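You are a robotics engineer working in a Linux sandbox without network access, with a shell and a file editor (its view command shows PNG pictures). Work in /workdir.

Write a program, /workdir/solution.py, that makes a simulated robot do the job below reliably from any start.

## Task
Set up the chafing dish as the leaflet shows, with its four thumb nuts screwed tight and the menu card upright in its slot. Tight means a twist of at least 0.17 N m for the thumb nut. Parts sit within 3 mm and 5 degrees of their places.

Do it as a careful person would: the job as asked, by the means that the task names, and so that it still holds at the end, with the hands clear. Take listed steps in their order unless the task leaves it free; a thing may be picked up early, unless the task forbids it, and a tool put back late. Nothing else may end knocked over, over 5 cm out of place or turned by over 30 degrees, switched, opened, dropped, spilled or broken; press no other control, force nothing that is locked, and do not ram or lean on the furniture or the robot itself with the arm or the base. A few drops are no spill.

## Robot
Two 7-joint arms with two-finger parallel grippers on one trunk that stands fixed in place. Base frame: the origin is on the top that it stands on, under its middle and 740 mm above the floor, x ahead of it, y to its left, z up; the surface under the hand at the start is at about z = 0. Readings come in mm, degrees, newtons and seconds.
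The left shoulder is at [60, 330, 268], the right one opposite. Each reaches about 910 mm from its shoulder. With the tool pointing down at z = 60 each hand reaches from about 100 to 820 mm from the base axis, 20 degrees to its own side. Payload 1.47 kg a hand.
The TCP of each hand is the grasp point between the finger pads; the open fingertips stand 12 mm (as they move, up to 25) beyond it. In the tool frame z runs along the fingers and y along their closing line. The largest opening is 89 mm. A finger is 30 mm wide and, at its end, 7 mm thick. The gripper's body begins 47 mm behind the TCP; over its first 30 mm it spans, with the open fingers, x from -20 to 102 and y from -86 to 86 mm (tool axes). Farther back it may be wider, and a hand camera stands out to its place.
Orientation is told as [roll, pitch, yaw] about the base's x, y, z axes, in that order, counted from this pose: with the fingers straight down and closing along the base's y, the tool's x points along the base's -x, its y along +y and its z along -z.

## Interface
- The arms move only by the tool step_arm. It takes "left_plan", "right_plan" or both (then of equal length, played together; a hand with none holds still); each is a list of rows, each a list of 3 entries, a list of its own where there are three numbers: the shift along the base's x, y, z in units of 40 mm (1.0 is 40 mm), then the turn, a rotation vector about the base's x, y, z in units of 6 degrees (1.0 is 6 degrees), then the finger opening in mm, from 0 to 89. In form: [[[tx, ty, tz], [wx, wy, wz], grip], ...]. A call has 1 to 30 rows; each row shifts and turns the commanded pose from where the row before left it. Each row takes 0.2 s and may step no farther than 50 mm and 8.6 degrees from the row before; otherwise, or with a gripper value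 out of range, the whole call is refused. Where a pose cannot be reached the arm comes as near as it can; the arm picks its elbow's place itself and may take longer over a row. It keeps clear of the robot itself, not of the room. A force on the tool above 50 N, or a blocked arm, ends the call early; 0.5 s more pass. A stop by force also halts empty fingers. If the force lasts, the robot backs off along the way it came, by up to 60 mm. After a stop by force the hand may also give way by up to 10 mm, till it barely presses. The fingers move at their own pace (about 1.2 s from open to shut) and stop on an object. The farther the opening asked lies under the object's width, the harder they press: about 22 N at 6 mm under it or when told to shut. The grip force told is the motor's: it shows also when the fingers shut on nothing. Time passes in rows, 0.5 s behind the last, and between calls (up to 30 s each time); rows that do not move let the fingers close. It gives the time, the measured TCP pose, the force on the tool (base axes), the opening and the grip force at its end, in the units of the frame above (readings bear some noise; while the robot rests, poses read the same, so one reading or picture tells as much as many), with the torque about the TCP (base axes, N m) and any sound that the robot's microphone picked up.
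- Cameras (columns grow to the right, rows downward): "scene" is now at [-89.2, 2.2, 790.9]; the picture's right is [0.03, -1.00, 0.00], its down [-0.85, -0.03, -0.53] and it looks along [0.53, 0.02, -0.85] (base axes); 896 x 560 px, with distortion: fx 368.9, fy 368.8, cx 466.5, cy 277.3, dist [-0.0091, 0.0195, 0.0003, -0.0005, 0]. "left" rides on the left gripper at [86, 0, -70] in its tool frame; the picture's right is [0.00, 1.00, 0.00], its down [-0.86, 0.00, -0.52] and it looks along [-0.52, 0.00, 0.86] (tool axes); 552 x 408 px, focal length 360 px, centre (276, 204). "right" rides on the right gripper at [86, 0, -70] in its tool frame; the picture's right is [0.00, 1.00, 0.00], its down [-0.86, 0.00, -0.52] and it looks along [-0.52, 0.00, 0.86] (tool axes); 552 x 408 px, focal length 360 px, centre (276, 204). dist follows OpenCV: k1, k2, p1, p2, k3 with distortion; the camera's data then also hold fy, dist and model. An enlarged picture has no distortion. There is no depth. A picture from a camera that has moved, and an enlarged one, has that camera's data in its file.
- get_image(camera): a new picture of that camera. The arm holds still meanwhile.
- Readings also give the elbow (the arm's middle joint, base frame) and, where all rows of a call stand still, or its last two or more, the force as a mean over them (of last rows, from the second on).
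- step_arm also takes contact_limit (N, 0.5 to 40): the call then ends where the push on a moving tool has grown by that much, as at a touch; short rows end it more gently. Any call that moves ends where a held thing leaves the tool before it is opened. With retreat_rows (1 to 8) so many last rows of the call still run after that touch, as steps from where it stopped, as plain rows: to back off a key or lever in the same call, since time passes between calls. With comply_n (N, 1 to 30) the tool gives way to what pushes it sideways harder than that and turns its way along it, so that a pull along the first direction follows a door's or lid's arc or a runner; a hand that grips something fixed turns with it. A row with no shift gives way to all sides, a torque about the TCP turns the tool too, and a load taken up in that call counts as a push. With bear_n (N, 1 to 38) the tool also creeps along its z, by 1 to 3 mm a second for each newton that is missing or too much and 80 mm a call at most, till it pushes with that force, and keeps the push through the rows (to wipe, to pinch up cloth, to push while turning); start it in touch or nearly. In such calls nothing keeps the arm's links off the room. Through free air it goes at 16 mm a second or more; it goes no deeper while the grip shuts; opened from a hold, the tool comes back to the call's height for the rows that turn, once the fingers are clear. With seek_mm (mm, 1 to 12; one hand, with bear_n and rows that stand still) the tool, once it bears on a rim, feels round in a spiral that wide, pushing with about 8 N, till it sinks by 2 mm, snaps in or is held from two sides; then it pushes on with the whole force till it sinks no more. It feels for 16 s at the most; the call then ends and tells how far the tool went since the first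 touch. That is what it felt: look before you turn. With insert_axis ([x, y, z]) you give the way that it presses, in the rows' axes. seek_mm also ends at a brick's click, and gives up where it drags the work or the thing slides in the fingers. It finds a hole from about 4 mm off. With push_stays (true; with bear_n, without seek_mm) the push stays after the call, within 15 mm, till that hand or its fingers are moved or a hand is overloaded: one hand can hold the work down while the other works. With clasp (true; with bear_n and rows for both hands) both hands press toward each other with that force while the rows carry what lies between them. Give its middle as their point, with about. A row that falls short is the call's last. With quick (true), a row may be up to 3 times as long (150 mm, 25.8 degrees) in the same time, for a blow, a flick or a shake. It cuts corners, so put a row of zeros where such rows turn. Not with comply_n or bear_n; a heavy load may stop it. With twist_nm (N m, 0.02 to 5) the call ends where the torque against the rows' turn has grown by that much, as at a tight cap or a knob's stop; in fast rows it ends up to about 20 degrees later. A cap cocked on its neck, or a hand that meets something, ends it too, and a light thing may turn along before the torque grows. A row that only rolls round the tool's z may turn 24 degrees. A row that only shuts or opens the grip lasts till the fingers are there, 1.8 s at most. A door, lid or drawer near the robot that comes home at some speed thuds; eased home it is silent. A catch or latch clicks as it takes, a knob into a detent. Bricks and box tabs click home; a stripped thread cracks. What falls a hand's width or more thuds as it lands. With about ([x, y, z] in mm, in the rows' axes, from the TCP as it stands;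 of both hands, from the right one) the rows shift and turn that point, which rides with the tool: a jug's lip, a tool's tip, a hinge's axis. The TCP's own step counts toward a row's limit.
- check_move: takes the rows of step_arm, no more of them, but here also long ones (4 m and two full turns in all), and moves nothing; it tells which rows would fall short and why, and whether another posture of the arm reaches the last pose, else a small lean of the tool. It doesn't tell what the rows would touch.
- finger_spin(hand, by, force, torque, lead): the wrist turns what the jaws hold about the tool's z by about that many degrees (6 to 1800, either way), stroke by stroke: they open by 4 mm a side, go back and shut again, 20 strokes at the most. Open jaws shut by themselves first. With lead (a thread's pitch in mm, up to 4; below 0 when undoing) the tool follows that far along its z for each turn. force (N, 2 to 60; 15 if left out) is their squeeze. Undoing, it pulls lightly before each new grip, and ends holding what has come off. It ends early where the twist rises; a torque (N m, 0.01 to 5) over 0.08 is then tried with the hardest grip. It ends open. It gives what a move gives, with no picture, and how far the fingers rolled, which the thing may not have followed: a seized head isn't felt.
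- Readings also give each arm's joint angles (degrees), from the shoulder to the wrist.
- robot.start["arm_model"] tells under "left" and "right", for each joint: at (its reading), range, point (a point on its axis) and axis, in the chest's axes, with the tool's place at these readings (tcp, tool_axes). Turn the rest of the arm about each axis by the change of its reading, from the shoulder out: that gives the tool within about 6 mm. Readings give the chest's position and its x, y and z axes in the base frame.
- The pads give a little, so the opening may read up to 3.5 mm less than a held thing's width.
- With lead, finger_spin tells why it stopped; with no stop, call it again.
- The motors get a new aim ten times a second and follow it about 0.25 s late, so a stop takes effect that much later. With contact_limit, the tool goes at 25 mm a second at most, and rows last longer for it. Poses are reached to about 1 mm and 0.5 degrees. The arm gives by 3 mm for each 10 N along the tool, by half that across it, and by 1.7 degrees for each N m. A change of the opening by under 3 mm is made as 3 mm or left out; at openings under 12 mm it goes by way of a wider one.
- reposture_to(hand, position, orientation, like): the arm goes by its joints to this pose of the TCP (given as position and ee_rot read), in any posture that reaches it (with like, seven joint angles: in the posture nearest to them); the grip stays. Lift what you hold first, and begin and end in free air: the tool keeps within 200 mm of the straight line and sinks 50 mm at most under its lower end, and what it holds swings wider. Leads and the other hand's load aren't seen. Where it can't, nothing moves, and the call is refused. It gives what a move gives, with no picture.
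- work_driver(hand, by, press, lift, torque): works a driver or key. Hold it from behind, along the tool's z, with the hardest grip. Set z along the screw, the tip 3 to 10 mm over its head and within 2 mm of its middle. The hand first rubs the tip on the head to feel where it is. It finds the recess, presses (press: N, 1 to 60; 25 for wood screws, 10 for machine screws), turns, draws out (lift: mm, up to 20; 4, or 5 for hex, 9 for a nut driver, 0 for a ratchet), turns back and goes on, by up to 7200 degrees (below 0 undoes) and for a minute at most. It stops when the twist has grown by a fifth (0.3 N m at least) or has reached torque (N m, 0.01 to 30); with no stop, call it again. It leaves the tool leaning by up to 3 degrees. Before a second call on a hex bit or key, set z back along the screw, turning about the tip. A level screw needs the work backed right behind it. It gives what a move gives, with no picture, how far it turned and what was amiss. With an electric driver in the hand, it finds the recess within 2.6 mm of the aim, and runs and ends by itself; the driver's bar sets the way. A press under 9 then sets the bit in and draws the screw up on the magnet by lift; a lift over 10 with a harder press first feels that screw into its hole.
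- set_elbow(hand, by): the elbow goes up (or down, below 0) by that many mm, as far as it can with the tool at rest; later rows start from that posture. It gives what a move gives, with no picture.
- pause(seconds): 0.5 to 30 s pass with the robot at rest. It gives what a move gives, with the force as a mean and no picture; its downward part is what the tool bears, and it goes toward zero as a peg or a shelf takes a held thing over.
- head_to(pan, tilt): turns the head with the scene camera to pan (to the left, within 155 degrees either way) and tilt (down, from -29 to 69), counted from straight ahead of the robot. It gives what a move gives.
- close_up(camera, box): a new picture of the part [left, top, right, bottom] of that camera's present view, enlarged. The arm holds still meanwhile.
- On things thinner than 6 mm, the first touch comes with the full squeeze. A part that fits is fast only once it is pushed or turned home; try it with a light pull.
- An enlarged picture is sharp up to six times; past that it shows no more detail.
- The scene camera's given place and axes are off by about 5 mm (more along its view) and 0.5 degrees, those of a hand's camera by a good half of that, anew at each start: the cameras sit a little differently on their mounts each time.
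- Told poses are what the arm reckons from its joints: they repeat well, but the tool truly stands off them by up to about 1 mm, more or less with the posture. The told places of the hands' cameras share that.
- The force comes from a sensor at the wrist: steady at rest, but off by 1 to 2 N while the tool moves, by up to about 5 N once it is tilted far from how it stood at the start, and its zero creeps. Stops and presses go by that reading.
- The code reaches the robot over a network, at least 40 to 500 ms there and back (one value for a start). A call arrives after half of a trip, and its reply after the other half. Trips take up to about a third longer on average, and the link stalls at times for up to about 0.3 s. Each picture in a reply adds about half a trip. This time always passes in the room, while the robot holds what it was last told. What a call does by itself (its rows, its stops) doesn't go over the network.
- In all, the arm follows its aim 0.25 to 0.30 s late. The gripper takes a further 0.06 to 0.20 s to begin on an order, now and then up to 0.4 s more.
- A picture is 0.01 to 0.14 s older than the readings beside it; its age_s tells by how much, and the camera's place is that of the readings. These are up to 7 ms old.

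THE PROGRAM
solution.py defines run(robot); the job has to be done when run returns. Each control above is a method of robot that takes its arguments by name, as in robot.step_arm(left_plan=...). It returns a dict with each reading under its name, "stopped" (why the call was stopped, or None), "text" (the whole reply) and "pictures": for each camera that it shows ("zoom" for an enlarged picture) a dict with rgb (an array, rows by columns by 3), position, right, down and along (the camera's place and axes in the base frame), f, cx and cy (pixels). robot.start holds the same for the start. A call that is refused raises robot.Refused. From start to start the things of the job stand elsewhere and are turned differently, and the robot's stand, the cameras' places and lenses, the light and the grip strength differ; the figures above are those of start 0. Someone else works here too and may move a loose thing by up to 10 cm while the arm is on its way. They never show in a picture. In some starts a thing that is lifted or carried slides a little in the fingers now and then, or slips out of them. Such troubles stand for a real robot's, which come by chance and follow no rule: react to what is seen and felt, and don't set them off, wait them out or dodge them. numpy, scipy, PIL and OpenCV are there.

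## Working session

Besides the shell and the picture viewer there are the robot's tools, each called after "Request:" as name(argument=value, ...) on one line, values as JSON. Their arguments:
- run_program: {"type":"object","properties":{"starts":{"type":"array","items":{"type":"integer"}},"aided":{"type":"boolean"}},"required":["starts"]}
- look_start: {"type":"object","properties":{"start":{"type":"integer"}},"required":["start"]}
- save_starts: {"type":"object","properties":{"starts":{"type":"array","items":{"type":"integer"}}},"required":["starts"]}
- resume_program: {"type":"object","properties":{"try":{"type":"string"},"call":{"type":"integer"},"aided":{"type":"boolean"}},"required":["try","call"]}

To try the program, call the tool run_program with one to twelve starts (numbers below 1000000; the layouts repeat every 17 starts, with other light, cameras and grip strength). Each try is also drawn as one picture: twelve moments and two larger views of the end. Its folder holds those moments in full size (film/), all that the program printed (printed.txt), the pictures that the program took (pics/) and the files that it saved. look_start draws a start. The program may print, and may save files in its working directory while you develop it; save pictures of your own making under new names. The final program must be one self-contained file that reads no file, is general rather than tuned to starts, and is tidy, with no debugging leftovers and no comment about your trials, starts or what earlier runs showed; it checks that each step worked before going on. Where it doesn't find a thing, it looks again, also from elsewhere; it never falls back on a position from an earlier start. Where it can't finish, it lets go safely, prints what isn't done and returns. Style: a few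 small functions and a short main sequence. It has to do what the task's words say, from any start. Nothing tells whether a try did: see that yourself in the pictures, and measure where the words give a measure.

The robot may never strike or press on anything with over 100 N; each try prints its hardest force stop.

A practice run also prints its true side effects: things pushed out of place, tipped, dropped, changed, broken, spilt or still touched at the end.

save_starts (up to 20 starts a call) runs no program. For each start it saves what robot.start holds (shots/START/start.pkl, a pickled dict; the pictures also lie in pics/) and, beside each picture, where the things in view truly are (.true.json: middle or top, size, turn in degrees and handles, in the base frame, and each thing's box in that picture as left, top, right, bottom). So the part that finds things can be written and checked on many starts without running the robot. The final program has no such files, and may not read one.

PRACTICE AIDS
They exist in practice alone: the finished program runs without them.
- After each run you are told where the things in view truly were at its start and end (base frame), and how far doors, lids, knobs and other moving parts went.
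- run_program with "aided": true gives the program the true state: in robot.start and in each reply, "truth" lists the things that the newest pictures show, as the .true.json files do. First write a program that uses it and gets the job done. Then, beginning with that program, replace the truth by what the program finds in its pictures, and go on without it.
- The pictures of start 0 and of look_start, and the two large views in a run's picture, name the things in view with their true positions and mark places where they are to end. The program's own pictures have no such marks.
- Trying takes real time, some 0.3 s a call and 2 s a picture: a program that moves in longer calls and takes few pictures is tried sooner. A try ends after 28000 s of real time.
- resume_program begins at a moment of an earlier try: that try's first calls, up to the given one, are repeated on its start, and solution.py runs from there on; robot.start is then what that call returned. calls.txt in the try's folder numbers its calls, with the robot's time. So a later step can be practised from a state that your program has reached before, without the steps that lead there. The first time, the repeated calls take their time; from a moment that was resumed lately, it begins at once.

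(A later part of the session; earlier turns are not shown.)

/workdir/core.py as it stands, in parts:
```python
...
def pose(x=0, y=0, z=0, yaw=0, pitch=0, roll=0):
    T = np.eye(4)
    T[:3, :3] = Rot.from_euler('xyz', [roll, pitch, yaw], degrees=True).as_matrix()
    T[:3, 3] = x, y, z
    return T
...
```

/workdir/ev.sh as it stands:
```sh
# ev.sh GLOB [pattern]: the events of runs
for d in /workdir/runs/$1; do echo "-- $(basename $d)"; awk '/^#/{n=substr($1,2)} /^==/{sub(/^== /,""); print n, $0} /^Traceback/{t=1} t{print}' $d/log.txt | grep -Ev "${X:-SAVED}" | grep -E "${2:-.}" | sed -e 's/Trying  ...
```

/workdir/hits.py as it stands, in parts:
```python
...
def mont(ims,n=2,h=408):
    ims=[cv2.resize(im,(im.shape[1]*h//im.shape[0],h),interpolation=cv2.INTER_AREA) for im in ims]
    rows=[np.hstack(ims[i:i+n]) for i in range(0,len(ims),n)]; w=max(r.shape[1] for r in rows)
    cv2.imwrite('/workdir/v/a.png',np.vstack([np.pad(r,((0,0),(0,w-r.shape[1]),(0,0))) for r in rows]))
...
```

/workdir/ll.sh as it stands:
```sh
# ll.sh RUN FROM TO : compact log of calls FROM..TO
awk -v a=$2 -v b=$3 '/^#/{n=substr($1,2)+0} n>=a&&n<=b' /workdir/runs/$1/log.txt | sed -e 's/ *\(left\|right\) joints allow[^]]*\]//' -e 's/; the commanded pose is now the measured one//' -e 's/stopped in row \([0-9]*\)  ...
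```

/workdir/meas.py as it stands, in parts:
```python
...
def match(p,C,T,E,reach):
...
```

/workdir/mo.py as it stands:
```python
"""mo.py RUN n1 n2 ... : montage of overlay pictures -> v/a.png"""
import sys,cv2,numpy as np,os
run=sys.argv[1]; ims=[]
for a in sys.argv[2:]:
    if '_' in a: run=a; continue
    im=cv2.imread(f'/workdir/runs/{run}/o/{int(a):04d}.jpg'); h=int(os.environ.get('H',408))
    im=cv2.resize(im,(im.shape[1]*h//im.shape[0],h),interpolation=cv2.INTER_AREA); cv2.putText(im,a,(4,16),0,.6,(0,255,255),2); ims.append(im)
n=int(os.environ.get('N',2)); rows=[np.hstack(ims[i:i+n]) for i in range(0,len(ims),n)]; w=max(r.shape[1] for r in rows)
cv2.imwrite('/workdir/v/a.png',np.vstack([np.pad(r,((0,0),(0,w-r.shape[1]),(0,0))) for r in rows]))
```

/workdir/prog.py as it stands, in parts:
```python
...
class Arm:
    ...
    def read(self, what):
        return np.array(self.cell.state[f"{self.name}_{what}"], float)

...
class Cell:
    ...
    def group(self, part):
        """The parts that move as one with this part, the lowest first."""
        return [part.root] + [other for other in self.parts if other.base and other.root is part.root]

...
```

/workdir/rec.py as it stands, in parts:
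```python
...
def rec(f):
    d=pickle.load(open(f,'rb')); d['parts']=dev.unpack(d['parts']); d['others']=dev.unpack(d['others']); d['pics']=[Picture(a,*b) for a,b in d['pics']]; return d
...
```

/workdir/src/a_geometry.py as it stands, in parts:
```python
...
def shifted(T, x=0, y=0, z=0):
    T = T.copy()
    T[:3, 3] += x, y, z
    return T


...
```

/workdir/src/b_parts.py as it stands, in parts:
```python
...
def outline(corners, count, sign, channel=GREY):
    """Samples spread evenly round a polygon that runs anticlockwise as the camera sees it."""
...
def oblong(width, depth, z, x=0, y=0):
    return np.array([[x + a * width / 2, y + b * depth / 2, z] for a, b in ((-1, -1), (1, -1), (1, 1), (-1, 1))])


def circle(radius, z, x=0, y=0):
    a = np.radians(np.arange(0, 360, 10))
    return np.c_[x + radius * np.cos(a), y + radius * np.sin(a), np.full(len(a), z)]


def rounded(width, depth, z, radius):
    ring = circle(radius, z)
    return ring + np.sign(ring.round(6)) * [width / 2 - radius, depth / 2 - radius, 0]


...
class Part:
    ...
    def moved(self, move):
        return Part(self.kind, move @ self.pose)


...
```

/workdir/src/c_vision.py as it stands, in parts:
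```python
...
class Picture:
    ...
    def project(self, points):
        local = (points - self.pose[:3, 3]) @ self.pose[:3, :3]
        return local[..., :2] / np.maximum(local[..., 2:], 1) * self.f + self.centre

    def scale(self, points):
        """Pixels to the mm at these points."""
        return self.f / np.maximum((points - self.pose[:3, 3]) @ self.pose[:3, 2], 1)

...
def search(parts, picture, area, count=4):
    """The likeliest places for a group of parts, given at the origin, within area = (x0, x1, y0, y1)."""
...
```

```bash
cd /workdir && ls runs | tail -12; du -sh runs; W=230 sh ll.sh 027_start71 262 300
```

```text
025_start35
025_start40
025_start41
025_start47
026_start18
026_start56
026_start57
026_start58
027_start18
027_start71
027_start74
027_start75
4.2G	runs
#262 pic scene
 fit burner tray 7 OK q0.70 n218 (515.8 -125.1 0.0|-0.0 -0.0 132.3) d [ 0.2 -0.62 0. ] [ 0. -0. 0.12] err[-0. 0.3 0. ] yaw0.3 tilt0
 fit pan frame 1 OK q0.78 n226 (515.7 -125.8 111.9|-0.2 -0.0 132.1) d [-0.13 -0.75 -0.06] [ 0.17 -0.11 -0.14] err[-0.3 1.2 -0.1] yaw0.1 tilt0
== DONE pan frame call 262 t 356.0
#263 rep right [26 -16 -45 105 -11 85 0]  -> t358.2 [440.5 -524.5 370.0] [-0.4 1.4 162.6] F [-0.1 0.2 0.4] gap 50.8 0.1
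== SAVED pan at call 263
#264 pic scene
== PLAN water pan right 26 (116.0 0.0 72.6|0.0 0.0 90.0) [ 33. 22. -40. 103. 16. 60. -57.] 0.3
== PLAN water pan right 26 (116.0 0.0 72.6|0.0 0.0 90.0) [ 33. 22. -40. 103. 16. 60. -57.] 0.3
#265 rep right [33 22 -40 103 16 60 -57]  -> t360.9 [607.3 -346.4 172.3] [-0.1 -0.1 -135.6] F [0.0 0.0 0.7] gap 50.8 0.1
#266 r=1x[0 0 0 0 0 0] g70  -> t362.1 [607.1 -346.4 172.2] [-0.1 -0.1 -135.6] F [-0.1 -0.2 0.6] gap 69.6 0.0
#267 pic right
 fit water pan 1 OK q0.68 n114 (684.0 -438.7 0.0|0.0 -0.0 134.3) d [-3.8 -9.16 0. ] [-0. 0. 0.03] err[-8. -6.7 0. ] yaw0.3 tilt0
#268 r=4x[ -4.1 -9.2 -67.6 -0. -0.1 -0.1] g18  -> t363.7 [602.2 -355.9 104.5] [0.1 0.2 -135.7] F [0.1 0.0 0.4] gap 17.6 0.0
#269 pic right
 fit water pan 1 OK q0.68 n74 (683.6 -438.9 0.0|0.0 0.0 134.3) d [-0.34 -0.25 -0. ] [-0. -0. 0.05] err[-8.4 -6.9 0. ] yaw0.3 tilt0
#270 r=2x[ 0.4 -0. -31.9 -0.1 0.2 0. ] g18 contact_limit=6  -> t365.8 [603.0 -356.0 72.8] [-0.2 -0.1 -135.8] F [0.1 0.1 0.4] gap 17.6 0.1
#271 r=1x[0 0 0 0 0 0] g0  -> t367.2 [603.0 -355.8 72.8] [-0.2 -0.1 -135.5] F [0.1 0.5 0.5] gap 4.0 25.7
#272 pic right
 fit water pan 1 OK q0.67 n46 (684.4 -438.7 0.0|0.0 0.0 134.2) d [0.77 0.2 0. ] [-0. -0. -0.1] err[-7.6 -5.7 0. ] yaw0.2 tilt0
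#273 r=3x[ 0. 0. 35. 0. 0. 0.] g0 contact_limit=30  -> t369.4 [603.0 -356.0 107.8] [-0.2 0.0 -135.8] F [0.2 -0.3 -3.7] gap 4.0 26.2
#274 rep right [32 6 -39 108 22 74 -62]  -> t371.9 [540.3 -307.1 252.7] [-14.6 11.0 -134.0] F [0.0 0.0 -3.7] gap 4.0 26.2
#275 rep right [37 0 0 112 0 68 -5]  -> t373.8 [437.8 -39.1 256.4] [-0.5 0.3 -136.9] F [0.1 -0.1 -3.6] gap 4.0 26.4
#276 pic right
 fit burner tray 8 OK q0.72 n65 (516.4 -125.7 0.0|-0.0 -0.0 132.1) d [ 0.53 -0.64 -0. ] [ 0. 0. -0.16] err[ 0.5 -0.3 0. ] yaw0.1 tilt0
#277 pic right
#278 pic scene
 load water pan OK q0.61 n53 q0.43 n88 (510.5 -129.6 191.4|9.0 -0.2 131.4) d [-6.8 -6.2 8.4] [-6.4 6.9 -1.4] err[-11.3 -9.1 11. ] yaw-0.6 tilt2 vs9
#279 r=4x[ -3. -3.7 -49.9 5.8 -6.9 0.7] g0 contact_limit=8  -> t377.3 [434.8 -43.1 206.7] [0.1 8.9 -136.9] F [0.2 -0.1 -3.6] gap 4.4 27.0
#280 r=1x[0.8 1. 0. 0. 0. 0. ] g0  -> t378.9 [435.4 -42.8 207.5] [0.1 8.9 -136.9] F [0.0 -0.2 -3.3] gap 4.4 25.9
#281 pic right
 fit burner tray 8 OK q0.55 n55 (516.0 -125.2 0.0|-0.0 -0.0 132.1) d [-0.38 0.53 0. ] [-0. -0. 0.02] err[0.2 0.2 0. ] yaw0.1 tilt0
#282 pic right
#283 pic scene
 load water pan OK q0.67 n54 q0.34 n77 (517.1 -124.9 147.9|1.0 -0.3 132.4) d [1.5 2.4 4.7] [-0.1 0.7 1.1] err[-10.3 -7.6 13.9] yaw-0.6 tilt9 vs1
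#284 r=1x[ -1.6 -0.3 -19.6 0.4 -0.9 -0.3] g0 contact_limit=8  -> t381.2 [433.3 -43.0 187.0] [0.5 9.9 -136.8] F [-0.1 0.0 -3.6] gap 4.0 26.5
#285 r=1x[ 0.2 -0.1 0. 0. 0. -0.2] g0  -> t382.2 [434.3 -42.6 187.3] [0.4 9.8 -137.3] F [0.1 -0.1 -3.5] gap 4.0 26.6
#286 r=18x[ 0. 0. -53.3 0. 0. 0. ] g0 contact_limit=6  -> t383.7 [434.2 -42.4 182.3] [0.5 10.1 -137.3] F [-0.1 0.0 -3.0] gap 4.0 25.8 STOP5 touch; the commanded pose now lies on the row's line as far along as the tool got
#287 r=17x[ 0. 0. -48.5 0. 0. 0. ] g0 contact_limit=6  -> t385.1 [434.4 -42.2 179.5] [0.9 10.2 -137.0] F [-0.6 -0.7 -1.7] gap 4.0 26.7 STOP4 touch; the commanded pose now lies on the row's line as far along as the tool got
#288 r=10x[0 0 0 0 0 0] g0 bear_n=8 seek_mm=3 insert_axis=[0 0 -1]  -> t402.3 [433.6 -42.5 174.0] [1.2 14.0 -134.8] F [-0.8 -2.3 3.5] gap 4.0 26.7 the right tool went since the first touch: [-0.8 0.2 -4.7]
#289 r=15x[ 0. 0. -42.1 0. 0. 0. ] g0 contact_limit=6  -> t403.4 [433.9 -42.1 174.1] [1.1 14.0 -135.1] F [-0.4 -1.7 -0.1] gap 4.0 26.5 STOP3 touch; the commanded pose now lies on the row's line as far along as the tool got
#290 r=6x[0 0 0 0 0 0] g0  -> t405.2 [433.9 -41.4 174.5] [1.1 14.0 -135.2] F [-0.5 -1.0 -1.4] gap 4.0 26.0
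== PRINT Trying again: the water pan doesn't go in
#291 r=9x[ 0. 0. 67. 0. 0. 0.] g0  -> t407.6 [433.9 -40.6 240.5] [0.7 13.9 -135.0] F [0.1 0.1 -3.5] gap 4.4 26.6
== PRINT Trying again: the water pan can't be brought into its seat
#292 r=6x[0 0 0 0 0 0] g0  -> t409.5 [434.1 -40.6 240.3] [0.7 13.9 -135.1] F [0.1 -0.3 -3.5] gap 4.4 25.8
#293 rep right [33 0 -40 115 31 67 -70]  -> t411.7 [543.6 -288.4 262.3] [-14.6 23.7 -132.7] F [0.7 0.5 -3.4] gap 4.0 26.2
#294 rep right [33 22 -40 115 31 45 -70]  -> t413.1 [602.4 -350.2 118.1] [0.3 10.2 -135.1] F [0.4 0.1 -3.5] gap 4.4 26.2
#295 r=30x[ 0. 0. -95. 0. 0. 0.] g0 contact_limit=6  -> t416.5 [601.7 -350.1 83.9] [0.6 9.8 -135.1] F [0.4 0.0 -2.9] gap 4.0 26.6 STOP14 touch; the commanded pose now lies on the row's line as far along as the tool got
#296 r=1x[0 0 0 0 0 0] g13  -> t417.5 [602.9 -350.0 83.9] [0.6 9.8 -135.1] F [0.2 -0.1 0.3] gap 12.8 0.0
#297 r=4x[-0.2 0.2 25. 0. 0. 0. ] g13  -> t419.1 [602.6 -350.3 108.8] [0.6 9.8 -135.1] F [0.5 -0.1 0.2] gap 12.8 0.1
#298 r=4x[ 0. 0. 75. 0. 0. 0.] g50  -> t420.5 [601.9 -350.5 184.2] [0.7 9.8 -135.1] F [0.3 0.1 0.3] gap 50.0 0.0
#299 rep right [26 -16 -45 105 -11 85 0]  -> t422.7 [441.4 -523.5 370.5] [-0.4 1.5 162.8] F [0.4 0.0 0.3] gap 50.0 0.0
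#300 pic scene
 detect water pan [ 30 1050 -600 680] ['(696.4 -415.8 0.0|0.0 0.0 134.6)']
== PLACES water pan lost [ 687. -429. 60.] [[621 -325 10] [604 -94 120]] truth [((701.0 -419.0 35.0) 134.0 0)]
```

```bash
cd /workdir; cat rec.py hits.py
```

```text
"""offline access to recorded fits"""
import dev,pickle,glob,sys,cv2,numpy as np
from prog import *
import prog as P
def rec(f):
    d=pickle.load(open(f,'rb')); d['parts']=dev.unpack(d['parts']); d['others']=dev.unpack(d['others']); d['pics']=[Picture(a,*b) for a,b in d['pics']]; return d
def show(ims,n=3,out='v/a.png',s=1):
    ims=[cv2.resize(a,(int(552*s),int(408*s)),interpolation=cv2.INTER_AREA if s<1 else cv2.INTER_CUBIC) for a in ims]
    while len(ims)%n: ims.append(0*ims[0])
    cv2.imwrite(out,np.vstack([np.hstack(ims[i:i+n]) for i in range(0,len(ims),n)]))
def side(pic,T,R,Z,s=8):
    """picture laid on the plane through the part's axis that faces the camera (x>0 toward the camera) and across it"""
    e=apply(inv(T),pic.pose[:3,3]); a=heading(e); out=[]
    for b in (a,a+90):
        X,Zs=np.meshgrid(np.arange(-R,R,1/s),np.arange(Z[1],Z[0],-1/s))
        uv=(pic.project(apply(T@pose(yaw=b),np.stack([X,0*X,Zs],-1)))-.5).astype('f')
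        im=cv2.remap(pic.im,uv,None,cv2.INTER_CUBIC)
        for x in range(-R,R,5):
            for z in range(0,Z[1],5): cv2.circle(im,(int((x+R)*s),int((Z[1]-z)*s)),1+(x%10==0 and z%10==0),(0,0,255),-1)
        out.append(im)
    return out
def lp(f,cal=pickle.load(open('/workdir/cal0.pkl','rb'))):
    p=pickle.load(open(f,'rb')); st=p['state']; h=min(('left','right'),key=lambda h:norm(np.array(st[h+'_position'])-p['position']))
    return Picture(p,from_twist(cal[h=='left']))
if __name__=='__main__':
    ims=[]
    for f in sys.argv[1:]:
        d=rec(f); k=dict(d['k']); solids=[s for p in d['others'] for s in p.solids]
        r=fit(d['parts'],d['pics'],*d['a'],solids=solids,**k); after=[p.moved(r.move) for p in d['parts']]
        print(f[-30:],f'q{r.quality:.2f} n{r.count}',dev.fmt(after[0].pose),(after[0].pose-d['parts'][0].pose)[:3,3],turn_between(EYE,r.move))
        dev.draw(d['pics'][-1].im,d['pics'][-1],after,(0,0,255),solids); ims.append(d['pics'][-1].im)
    show(ims,4 if len(ims)>6 else 3,s=.75 if len(ims)>6 else 1)
"""hits.py pkl... : refit recorded fits, draw hits (green) and misses (red)"""
from rec import *
import os
def redo(f,spread=None,**kw):
    d=rec(f if f[0]=='r' else glob.glob(f'runs/{f}*.pkl')[0]); k={**d['k'],**kw}; solids=[s for p in d['others'] for s in p.solids]
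    k={**dict(zip(('spread','axes','reach'),d['a'])),**k}
    if spread is not None: k['spread']=spread
    r=fit(d['parts'],d['pics'],solids=solids,**k); after=[p.moved(r.move) for p in d['parts']]; ims=[]; qs=[]
    for pic in d['pics']:
        pts,n,off,found=pic.match(after,1,solids); hit=found&(abs(off)<np.maximum(.7,1.1/pic.scale(pts))); qs.append(f'{hit.sum()}/{len(hit)}')
        for (u,v),h in zip(pic.project(pts),hit): cv2.circle(pic.im,(int((u-.5)*16),int((v-.5)*16)),22,(0,255,0) if h else (0,0,255),-1,cv2.LINE_AA,4)
        ims.append(pic.im)
    print(f[-26:],f'q{r.quality:.2f}',*qs,dev.fmt(after[0].pose),(after[0].pose-d['parts'][0].pose)[:3,3],turn_between(EYE,r.move))
    return ims
def mont(ims,n=2,h=408):
    ims=[cv2.resize(im,(im.shape[1]*h//im.shape[0],h),interpolation=cv2.INTER_AREA) for im in ims]
    rows=[np.hstack(ims[i:i+n]) for i in range(0,len(ims),n)]; w=max(r.shape[1] for r in rows)
    cv2.imwrite('/workdir/v/a.png',np.vstack([np.pad(r,((0,0),(0,w-r.shape[1]),(0,0))) for r in rows]))
if __name__=='__main__': mont([im for f in sys.argv[1:] for im in redo(f)],int(os.environ.get('N',2)),int(os.environ.get('H',408)))
```

```bash
cd /workdir && N=3 H=380 python mo.py 027_start71 267 269 272 277 278 283; grep -n "water pan" runs/027_start71/log.txt | head -8 | cut -c1-220
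```

```text
20:   detect water pan [  30 1050 -600  680] ['(691.3 -430.1 0.0|0.0 0.0 133.7)'] 5.1s
83:   detect water pan [  30 1050 -600  680] ['(687.8 -429.5 0.0|0.0 0.0 134.2)'] 4.3s
551:== PLAN water pan right 26 (116.0 0.0 72.6|0.0 0.0 90.0) [ 33.  22. -40. 103.  16.  60. -57.] 0.3
552:== PLAN water pan right 26 (116.0 0.0 72.6|0.0 0.0 90.0) [ 33.  22. -40. 103.  16.  60. -57.] 0.3
558:   fit water pan 1 OK q0.68 n114 (684.0 -438.7 0.0|0.0 -0.0 134.3) d [-3.8  -9.16  0.  ] [-0.    0.    0.03] err[-8.  -6.7  0. ] yaw0.3 tilt0 0.1s
562:   fit water pan 1 OK q0.68 n74 (683.6 -438.9 0.0|0.0 0.0 134.3) d [-0.34 -0.25 -0.  ] [-0.   -0.    0.05] err[-8.4 -6.9  0. ] yaw0.3 tilt0 0.1s
568:   fit water pan 1 OK q0.67 n46 (684.4 -438.7 0.0|0.0 0.0 134.2) d [0.77 0.2  0.  ] [-0.  -0.  -0.1] err[-7.6 -5.7  0. ] yaw0.2 tilt0 0.0s
579:   load water pan OK q0.61 n53 q0.43 n88 (510.5 -129.6 191.4|9.0 -0.2 131.4) d [-6.8 -6.2  8.4] [-6.4  6.9 -1.4] err[-11.3  -9.1  11. ] yaw-0.6 tilt2 vs9
```

View /workdir/v/a.png

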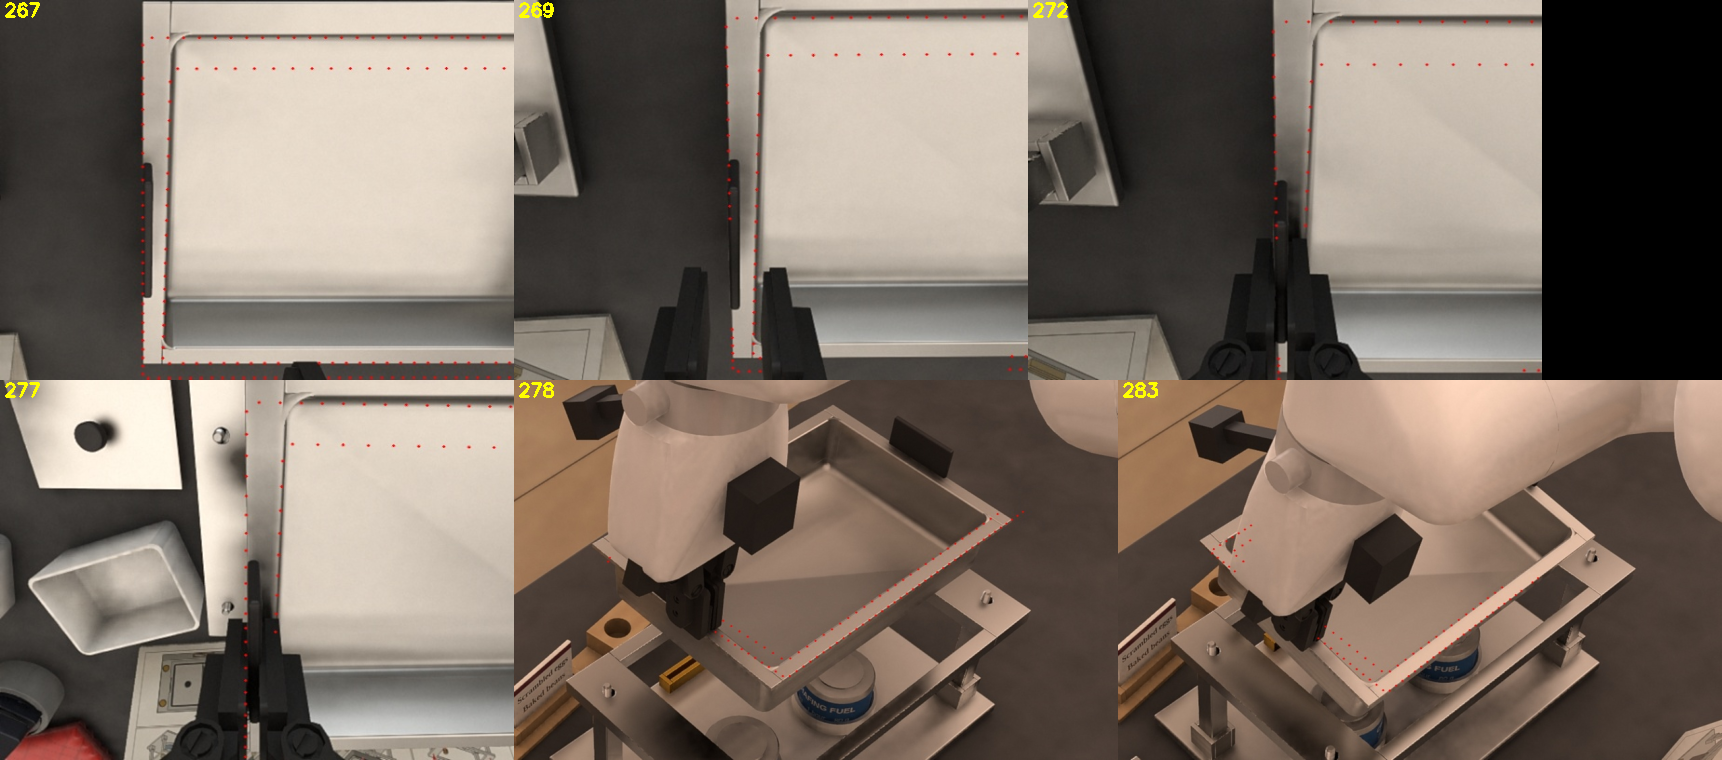

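```bash
cd /workdir && export OMP_NUM_THREADS=1 && cat > t1.py <<'E'
from hits import *
ims=[]
for f in ['0267','0269','0272']:
    d=rec(f'runs/027_start71/o/{f}_pan.pkl'); solids=[s for p in d['others'] for s in p.solids]
    for T in [d['parts'][0].pose,pose(692,-432,0,134)]:
        part=Part(PAN,T); r=fit([part],d['pics'],solids=solids,reach=4); after=[part.moved(r.move)]
        print(f,dev.fmt(T),f'q{r.quality:.2f} n{r.count}',dev.fmt(after[0].pose))
    pic=d['pics'][0]
    pts,n,off,found=pic.match(after,1,solids); hit=found&(abs(off)<np.maximum(.7,1.1/pic.scale(pts)))
    for (u,v),h in zip(pic.project(pts),hit): cv2.circle(pic.im,(int((u-.5)*16),int((v-.5)*16)),22,(0,255,0) if h else (0,0,255),-1,cv2.LINE_AA,4)
    ims.append(pic.im)
mont(ims,3)
E
python t1.py
```

```text
0267 (687.8 -429.5 0.0|0.0 0.0 134.2) q0.63 n122 (692.3 -430.6 -0.0|-0.0 0.0 134.3)
0267 (692.0 -432.0 0.0|0.0 0.0 134.0) q0.63 n122 (692.3 -430.6 -0.0|-0.0 0.0 134.3)
0269 (684.0 -438.7 0.0|0.0 -0.0 134.3) q0.68 n74 (683.6 -438.9 0.0|0.0 0.0 134.3)
0269 (692.0 -432.0 0.0|0.0 0.0 134.0) q0.93 n68 (691.2 -431.5 -0.0|-0.0 0.0 134.3)
0272 (683.6 -438.9 0.0|0.0 0.0 134.3) q0.67 n46 (684.4 -438.7 0.0|0.0 0.0 134.2)
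0272 (692.0 -432.0 0.0|0.0 0.0 134.0) q0.80 n38 (692.9 -430.4 -0.0|0.0 0.0 134.2)
```

View /workdir/v/a.png

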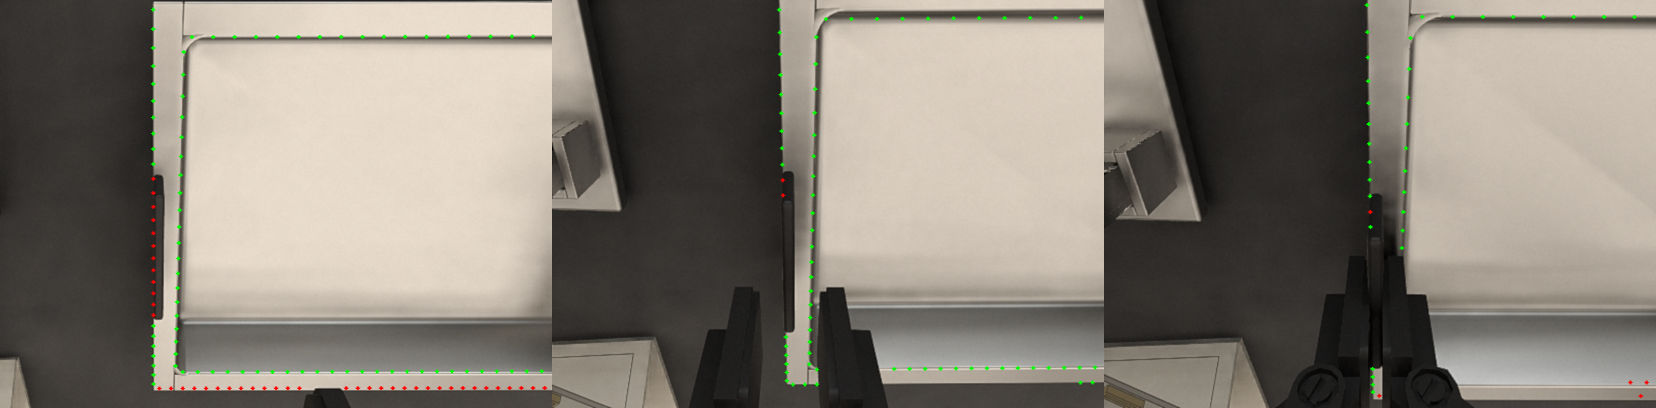

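```bash
cd /workdir && export OMP_NUM_THREADS=1 && ls runs/*/o/*_pan.pkl | wc -l && cat > t2.py <<'E'
from hits import *
import re
fs=sorted(glob.glob('runs/02[3-7]*/o/*_pan.pkl'))
seen={}; ims=[]
for f in fs:
    run=f.split('/')[1]
    if seen.get(run,0)>=1: continue
    seen[run]=seen.get(run,0)+1
    d=rec(f); im=d['pics'][0].im.copy(); cv2.putText(im,run+f[-13:-8],(4,16),0,.6,(0,255,255),2); ims.append(im)
mont(ims[-15:],5,270)
E
python t2.py
```

```text
181
```

View /workdir/v/a.png

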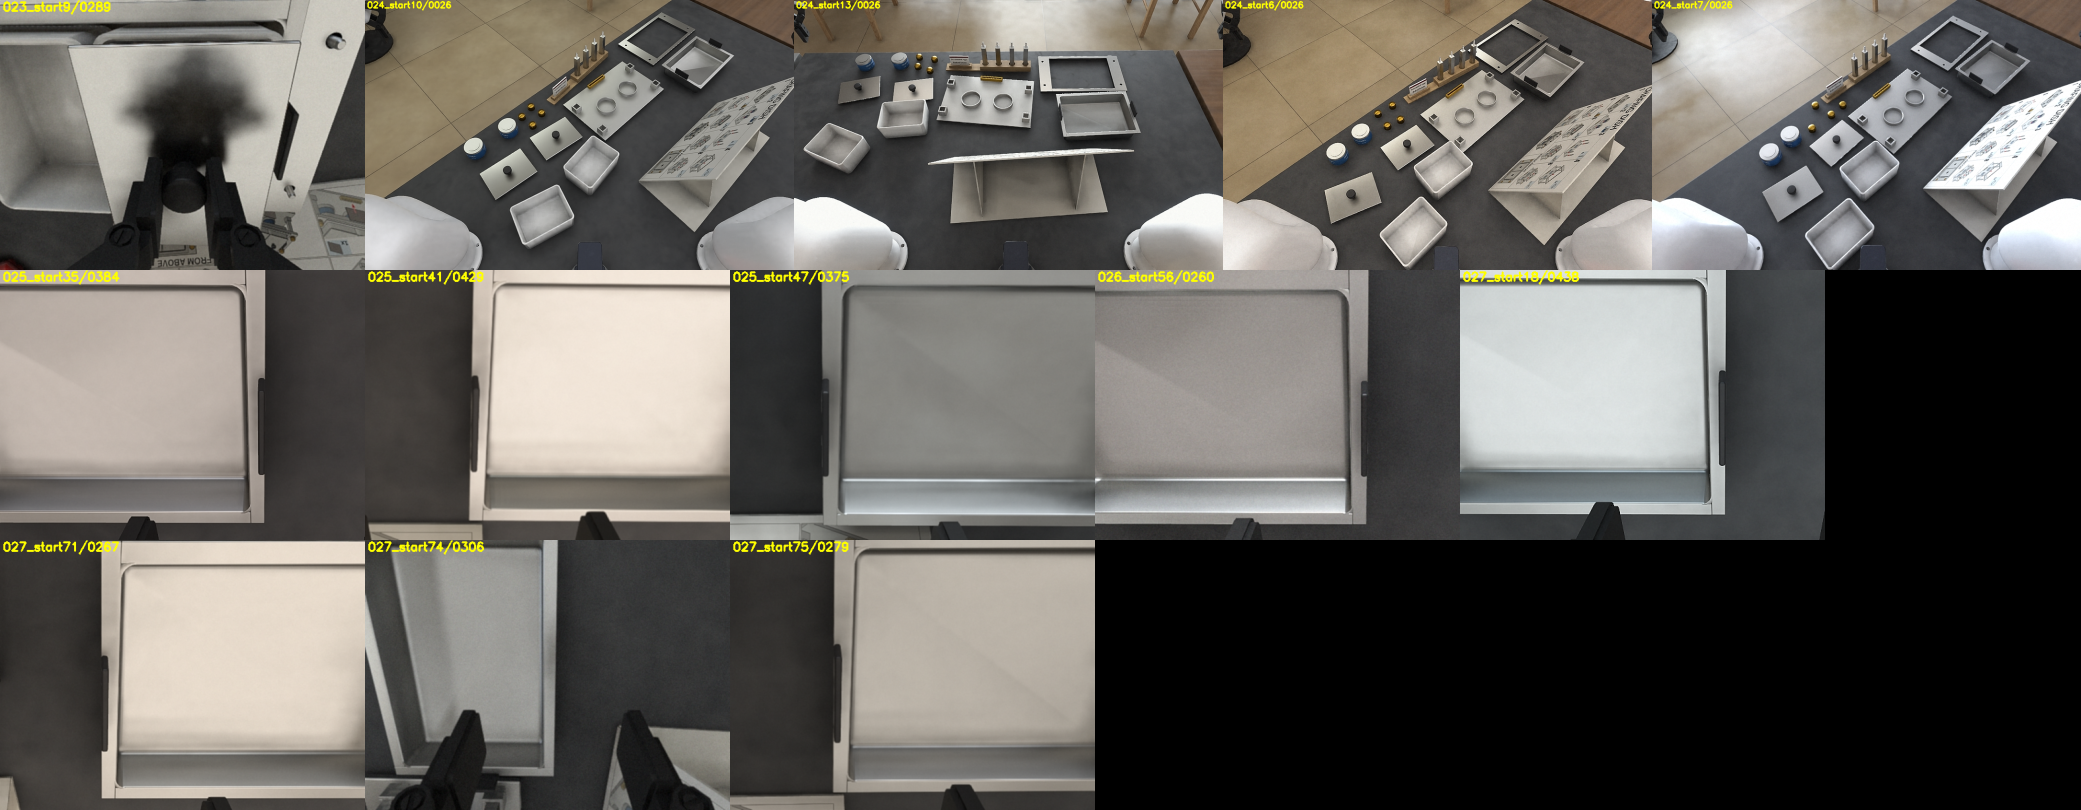

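```bash
cd /workdir && export OMP_NUM_THREADS=1 && cat > tr.py <<'E'
"""recorded fits with their true poses (from the logs of aided runs)"""
from hits import *
import re
def cases(pattern,name,what='fit'):
    for log in sorted(glob.glob(f'runs/{pattern}/log.txt')):
        n=0; run=log[:-8]
        for l in open(log):
            if l[0]=='#': n=int(l[1:].split()[0])
            elif l.startswith(f'   {what} {name}') and 'err[' in l:
                f=f"{run}/o/{n-(what=='load'):04d}_{name.split()[-1] if what=='fit' else what}.pkl"
                if not os.path.exists(f): continue
                a=[float(v) for v in re.search(r'\((.*?)\)',l).group(1).replace('|',' ').split()]
                e=np.array([float(v) for v in re.search(r'err\[(.*?)\]',l).group(1).split()]); yaw=float(re.search(r' yaw(\S+)',l).group(1)); tilt=float(re.search(r' tilt(\S+)',l).group(1))
                yield f,pose(*a[:3],*a[:2:-1]),e,yaw,tilt,'OK' in l
class C:
    def __init__(s,others): s.o=others
    def solids(s,but=()): return [x for p in s.o for x in p.solids]
E
cat > t2.py <<'E'
from tr import *
def model(w,d,sign):
    o=outline(oblong(236,166,46),140,1); PAN.edges=[o[abs(o[:,1])>26],outline(rounded(w,d,46,5),100,sign)]
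L=[]
for f,T,e,yaw,tilt,ok in cases('02[3-7]*','water pan'):
    if T[2,3]>1 or tilt>0: continue
    d=rec(f)
    if d['pics'][0].size[0]>600: continue
    L.append((f,d,shifted(T,*-e*[1,1,0]) if norm(e)>2.5 else T))
print(len(L))
for w,dd,sign in [(215,145,0),(214,144,-1),(215,145,-1),(216,146,-1),(217,147,-1)]:
    model(w,dd,sign); qs=[]; wrong=[]
    for f,d,T in L:
        sol=C(d['others']).solids()
        r=dev._fit([Part(PAN,T)],d['pics'],solids=sol,reach=3); qs.append(r.quality); T=r.move@T
        ws=[dev._fit([Part(PAN,T@pose(x,y))],d['pics'],solids=sol,reach=4) for x,y in((0,10),(0,-10),(10,0),(-10,0))]
        wrong.append(max(x.quality for x in ws))
    print(w,dd,sign,np.percentile(qs,[0,10,50]).round(2),'wrong',np.percentile(wrong,[50,90,100]).round(2),'margin',np.sort(np.array(qs)-wrong)[:4].round(2))
E
python t2.py
```

```text
41
215 145 0 [0.64 0.64 0.83] wrong [0.7  0.87 0.96] margin [-0.32 -0.32 -0.32 -0.06]
214 144 -1 [0.55 0.57 0.69] wrong [0.61 0.78 0.86] margin [-0.22 -0.21 -0.2  -0.18]
215 145 -1 [0.64 0.64 0.79] wrong [0.64 0.75 0.96] margin [-0.32 -0.    0.    0.  ]
216 146 -1 [0.64 0.64 0.79] wrong [0.64 0.8  0.85] margin [-0.21 -0.21 -0.21 -0.21]
217 147 -1 [0.55 0.56 0.64] wrong [0.6  0.72 0.74] margin [-0.1  -0.09 -0.08 -0.08]
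```

```bash
cd /workdir && export OMP_NUM_THREADS=1 && cat > t3.py <<'E'
exec(open('t2.py').read().split('for w,dd')[0])
model(215.4,145.4,-1); ims=[]
for f,d,T in L:
    sol=C(d['others']).solids()
    r=dev._fit([Part(PAN,T)],d['pics'],solids=sol,reach=3); T2=r.move@T
    ws=[(dev._fit([Part(PAN,T2@pose(x,y))],d['pics'],solids=sol,reach=4),T2@pose(x,y)) for x,y in((0,10),(0,-10),(10,0),(-10,0))]
    w,W=max(ws,key=lambda p:p[0].quality)
    if r.quality-w.quality<.12:
        print(f[5:-8],f'{r.quality:.2f} n{r.count}',(inv(T)@T2)[:2,3].round(1),f'wrong {w.quality:.2f} n{w.count}',(inv(T2)@w.move@W)[:2,3].round(1))
        pic=d['pics'][0]; pts,n,off,found=pic.match([Part(PAN,T2)],1,sol); hit=found&(abs(off)<np.maximum(.7,1.1/pic.scale(pts)))
        for (u,v),h in zip(pic.project(pts),hit): cv2.circle(pic.im,(int((u-.5)*16),int((v-.5)*16)),30,(0,255,0) if h else (0,0,255),-1,cv2.LINE_AA,4)
        ims.append(pic.im)
mont(ims[::2][:10],5,270)
E
python t3.py
```

```text
41
025_start35/o/0384 0.71 n112 [ 0. -0.] wrong 0.60 n96 [-0.  -9.2]
025_start41/o/0434 0.68 n37 [-0.  -0.6] wrong 0.56 n47 [ 0.  11.1]
025_start47/o/0375 0.67 n110 [-0.1 -1.4] wrong 0.62 n93 [ 0.  -9.1]
026_start56/o/0260 0.75 n116 [-0.1  0.1] wrong 0.66 n97 [  0.1 -10.6]
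026_start56/o/0262 0.90 n75 [ 0.1 -0.2] wrong 0.83 n56 [ 0.1 -9.8]
027_start71/o/0269 0.79 n65 [ 0.8 -0. ] wrong 0.72 n66 [-0. -9.]
027_start74/o/0306 0.78 n128 [ 0.  -0.2] wrong 0.67 n150 [7.1 0. ]
027_start74/o/0308 0.64 n62 [ 1.3 -0.4] wrong 0.60 n55 [ -0.1 -12.3]
027_start74/o/0310 0.64 n62 [ 1.9 -0.3] wrong 0.96 n76 [7.1 0. ]
027_start74/o/0329 0.76 n131 [-0.  -0.1] wrong 0.76 n131 [-0. -0.]
027_start74/o/0331 0.64 n63 [ 1.7 -0.4] wrong 0.60 n57 [ -0.2 -12.5]
027_start74/o/0333 0.64 n62 [ 1.8 -0.5] wrong 0.94 n76 [ 7.3 -0. ]
027_start74/o/0335 0.64 n63 [ 1.6 -0.6] wrong 0.96 n76 [6.6 0. ]
027_start74/o/0352 0.76 n131 [0.  0.1] wrong 0.66 n152 [-6.7  0. ]
027_start74/o/0354 0.64 n61 [-1.4  0. ] wrong 0.64 n62 [-11.9   0. ]
027_start74/o/0361 0.76 n138 [-0.2  0.1] wrong 0.72 n149 [-7.9  0. ]
027_start75/o/0279 0.70 n108 [-0.1  0. ] wrong 0.63 n89 [ 0.  -8.2]
```

View /workdir/v/a.png

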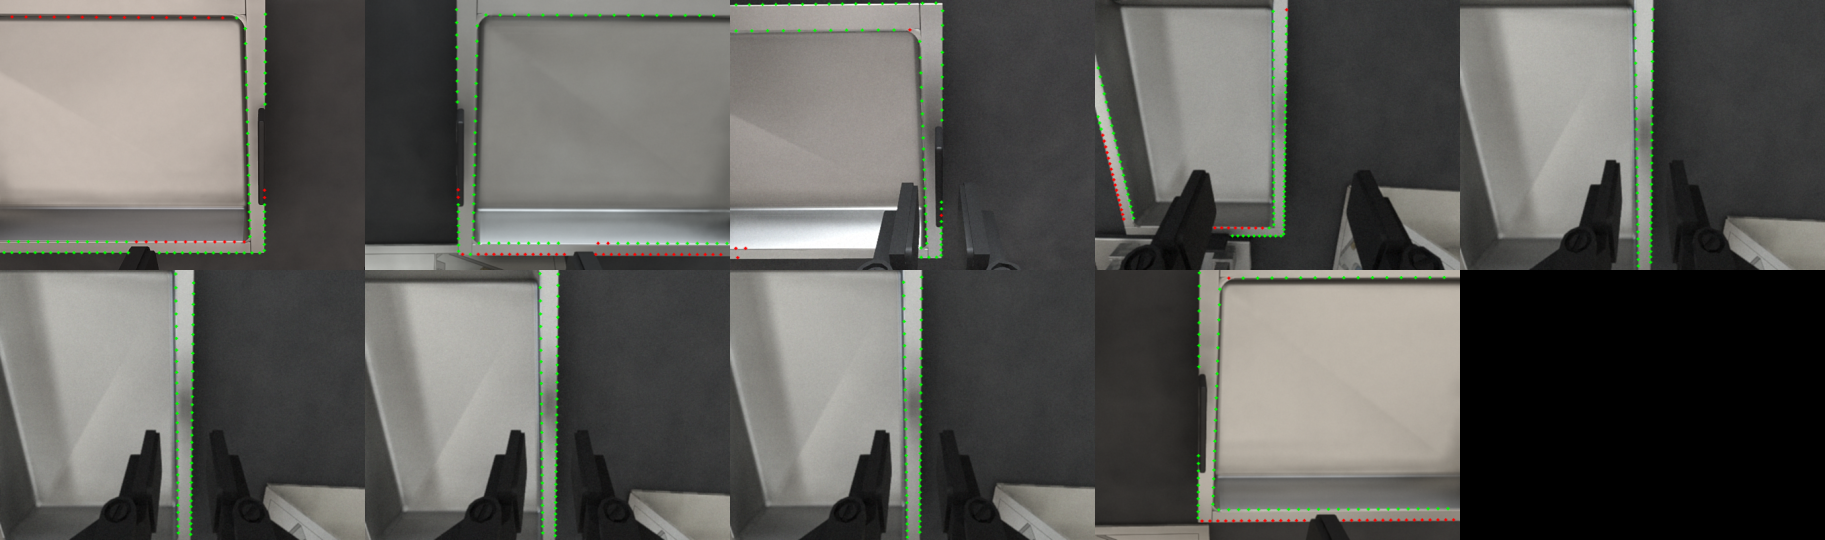

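```bash
cd /workdir && X='SAVED|PLAN ' W=150 sh ev.sh '027_start18' | head -40
```

```text
-- 027_start18
85 DONE fuel can call 85 t 162.2
113 DONE fuel can call 113 t 196
119 PRINT the leg is not where it should be
122 PLACES leg lost [710. 131. 66.] [] truth [((722 113 66) 95 0) ((726 63 66) 95 0) ((730 13 66) 95 0) ((734 -37 66) 95 0)]
132 MAKE leg [710. 131. 66.] 3 q0.90 [721.7 112.4 65.9] lean0 truth ((722 113 66) 95 0) 17s
160 DONE leg call 160 t 263.4
167 PRINT the leg is not where it should be
172 PLACES leg lost [722. 78. 65.] [] truth [((726 63 66) 95 0) ((730 13 66) 95 0) ((734 -37 66) 95 0)]
183 MAKE leg [722. 78. 65.] 3 q0.86 [725.6 62.9 65.7] lean0 truth ((726 63 66) 95 0) 21s
209 DONE leg call 209 t 333.9
214 PRINT the leg is not where it should be
216 PLACES leg lost [721. -19. 66.] [] truth [((730 13 66) 95 0) ((734 -37 66) 95 0)]
226 MAKE leg [721. -19. 66.] 3 q0.90 [733.9 -38.9 65.7] lean2 truth ((734 -37 66) 95 0) 17s
255 DONE leg call 255 t 396
262 PRINT the leg is not where it should be
267 PLACES leg lost [727. 28. 65.] [] truth [((730 13 66) 95 0)]
277 MAKE leg [727. 28. 65.] 3 q0.88 [730. 12.3 65.4] lean1 truth ((730 13 66) 95 0) 18s
310 DONE leg call 310 t 492.8
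344 PRINT the pan frame is not where it should be
346 PLACES pan frame lost [522. 112. 118.] [[589 140 10] [679 -260 10]] truth [((523 111 129) 89 4)]
355 MAKE pan frame [522. 112. 118.] 3 q0.90 [522.8 110.7 130.8] lean4 truth ((523 111 129) 89 4) 27s
389 PRINT the pan frame is not where it should be
391 PLACES pan frame lost [522. 112. 118.] [[585 255 55] [590 -38 20]] truth [((523 112 129) 88 4)]
400 MAKE pan frame [522. 112. 118.] 3 q0.95 [522.9 111.5 131.5] lean4 truth ((523 112 129) 88 4) 28s
431 DONE pan frame call 431 t 692.6
469 DONE water pan call 469 t 736.5
499 DONE food dish call 499 t 775.6
533 PRINT the food dish is not where it should be
535 PLACES food dish lost [525. 59. 118.] [[558 62 85] [432 549 10]] truth [((524 59 117) 89 0)]
544 MAKE food dish [525. 59. 118.] 3 q1.01 [524.2 59.4 118.5] lean0 truth ((524 59 117) 89 0) 28s
550 PRINT the left hand was stopped: stopped in row 2 (left hand): the force on the tool changed by as much as was asked; the commanded pose now lies 
582 DONE food dish call 582 t 904.9
617 DONE dish lid call 617 t 947.9
653 DONE dish lid call 653 t 990.3
665 PRINT the menu card is not where it should be
670 PLACES menu card lost [714. 208. 32.] [] truth [((714 207 33) 95 0)]
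679 MAKE menu card [714. 208. 32.] 3 q0.92 [713.3 207.7 32.7] lean1 truth ((714 207 33) 95 0) 16s
689 PRINT the menu card is not where it should be
694 PLACES menu card lost [714. 201. 33.] [] truth [((714 207 33) 95 0)]
```

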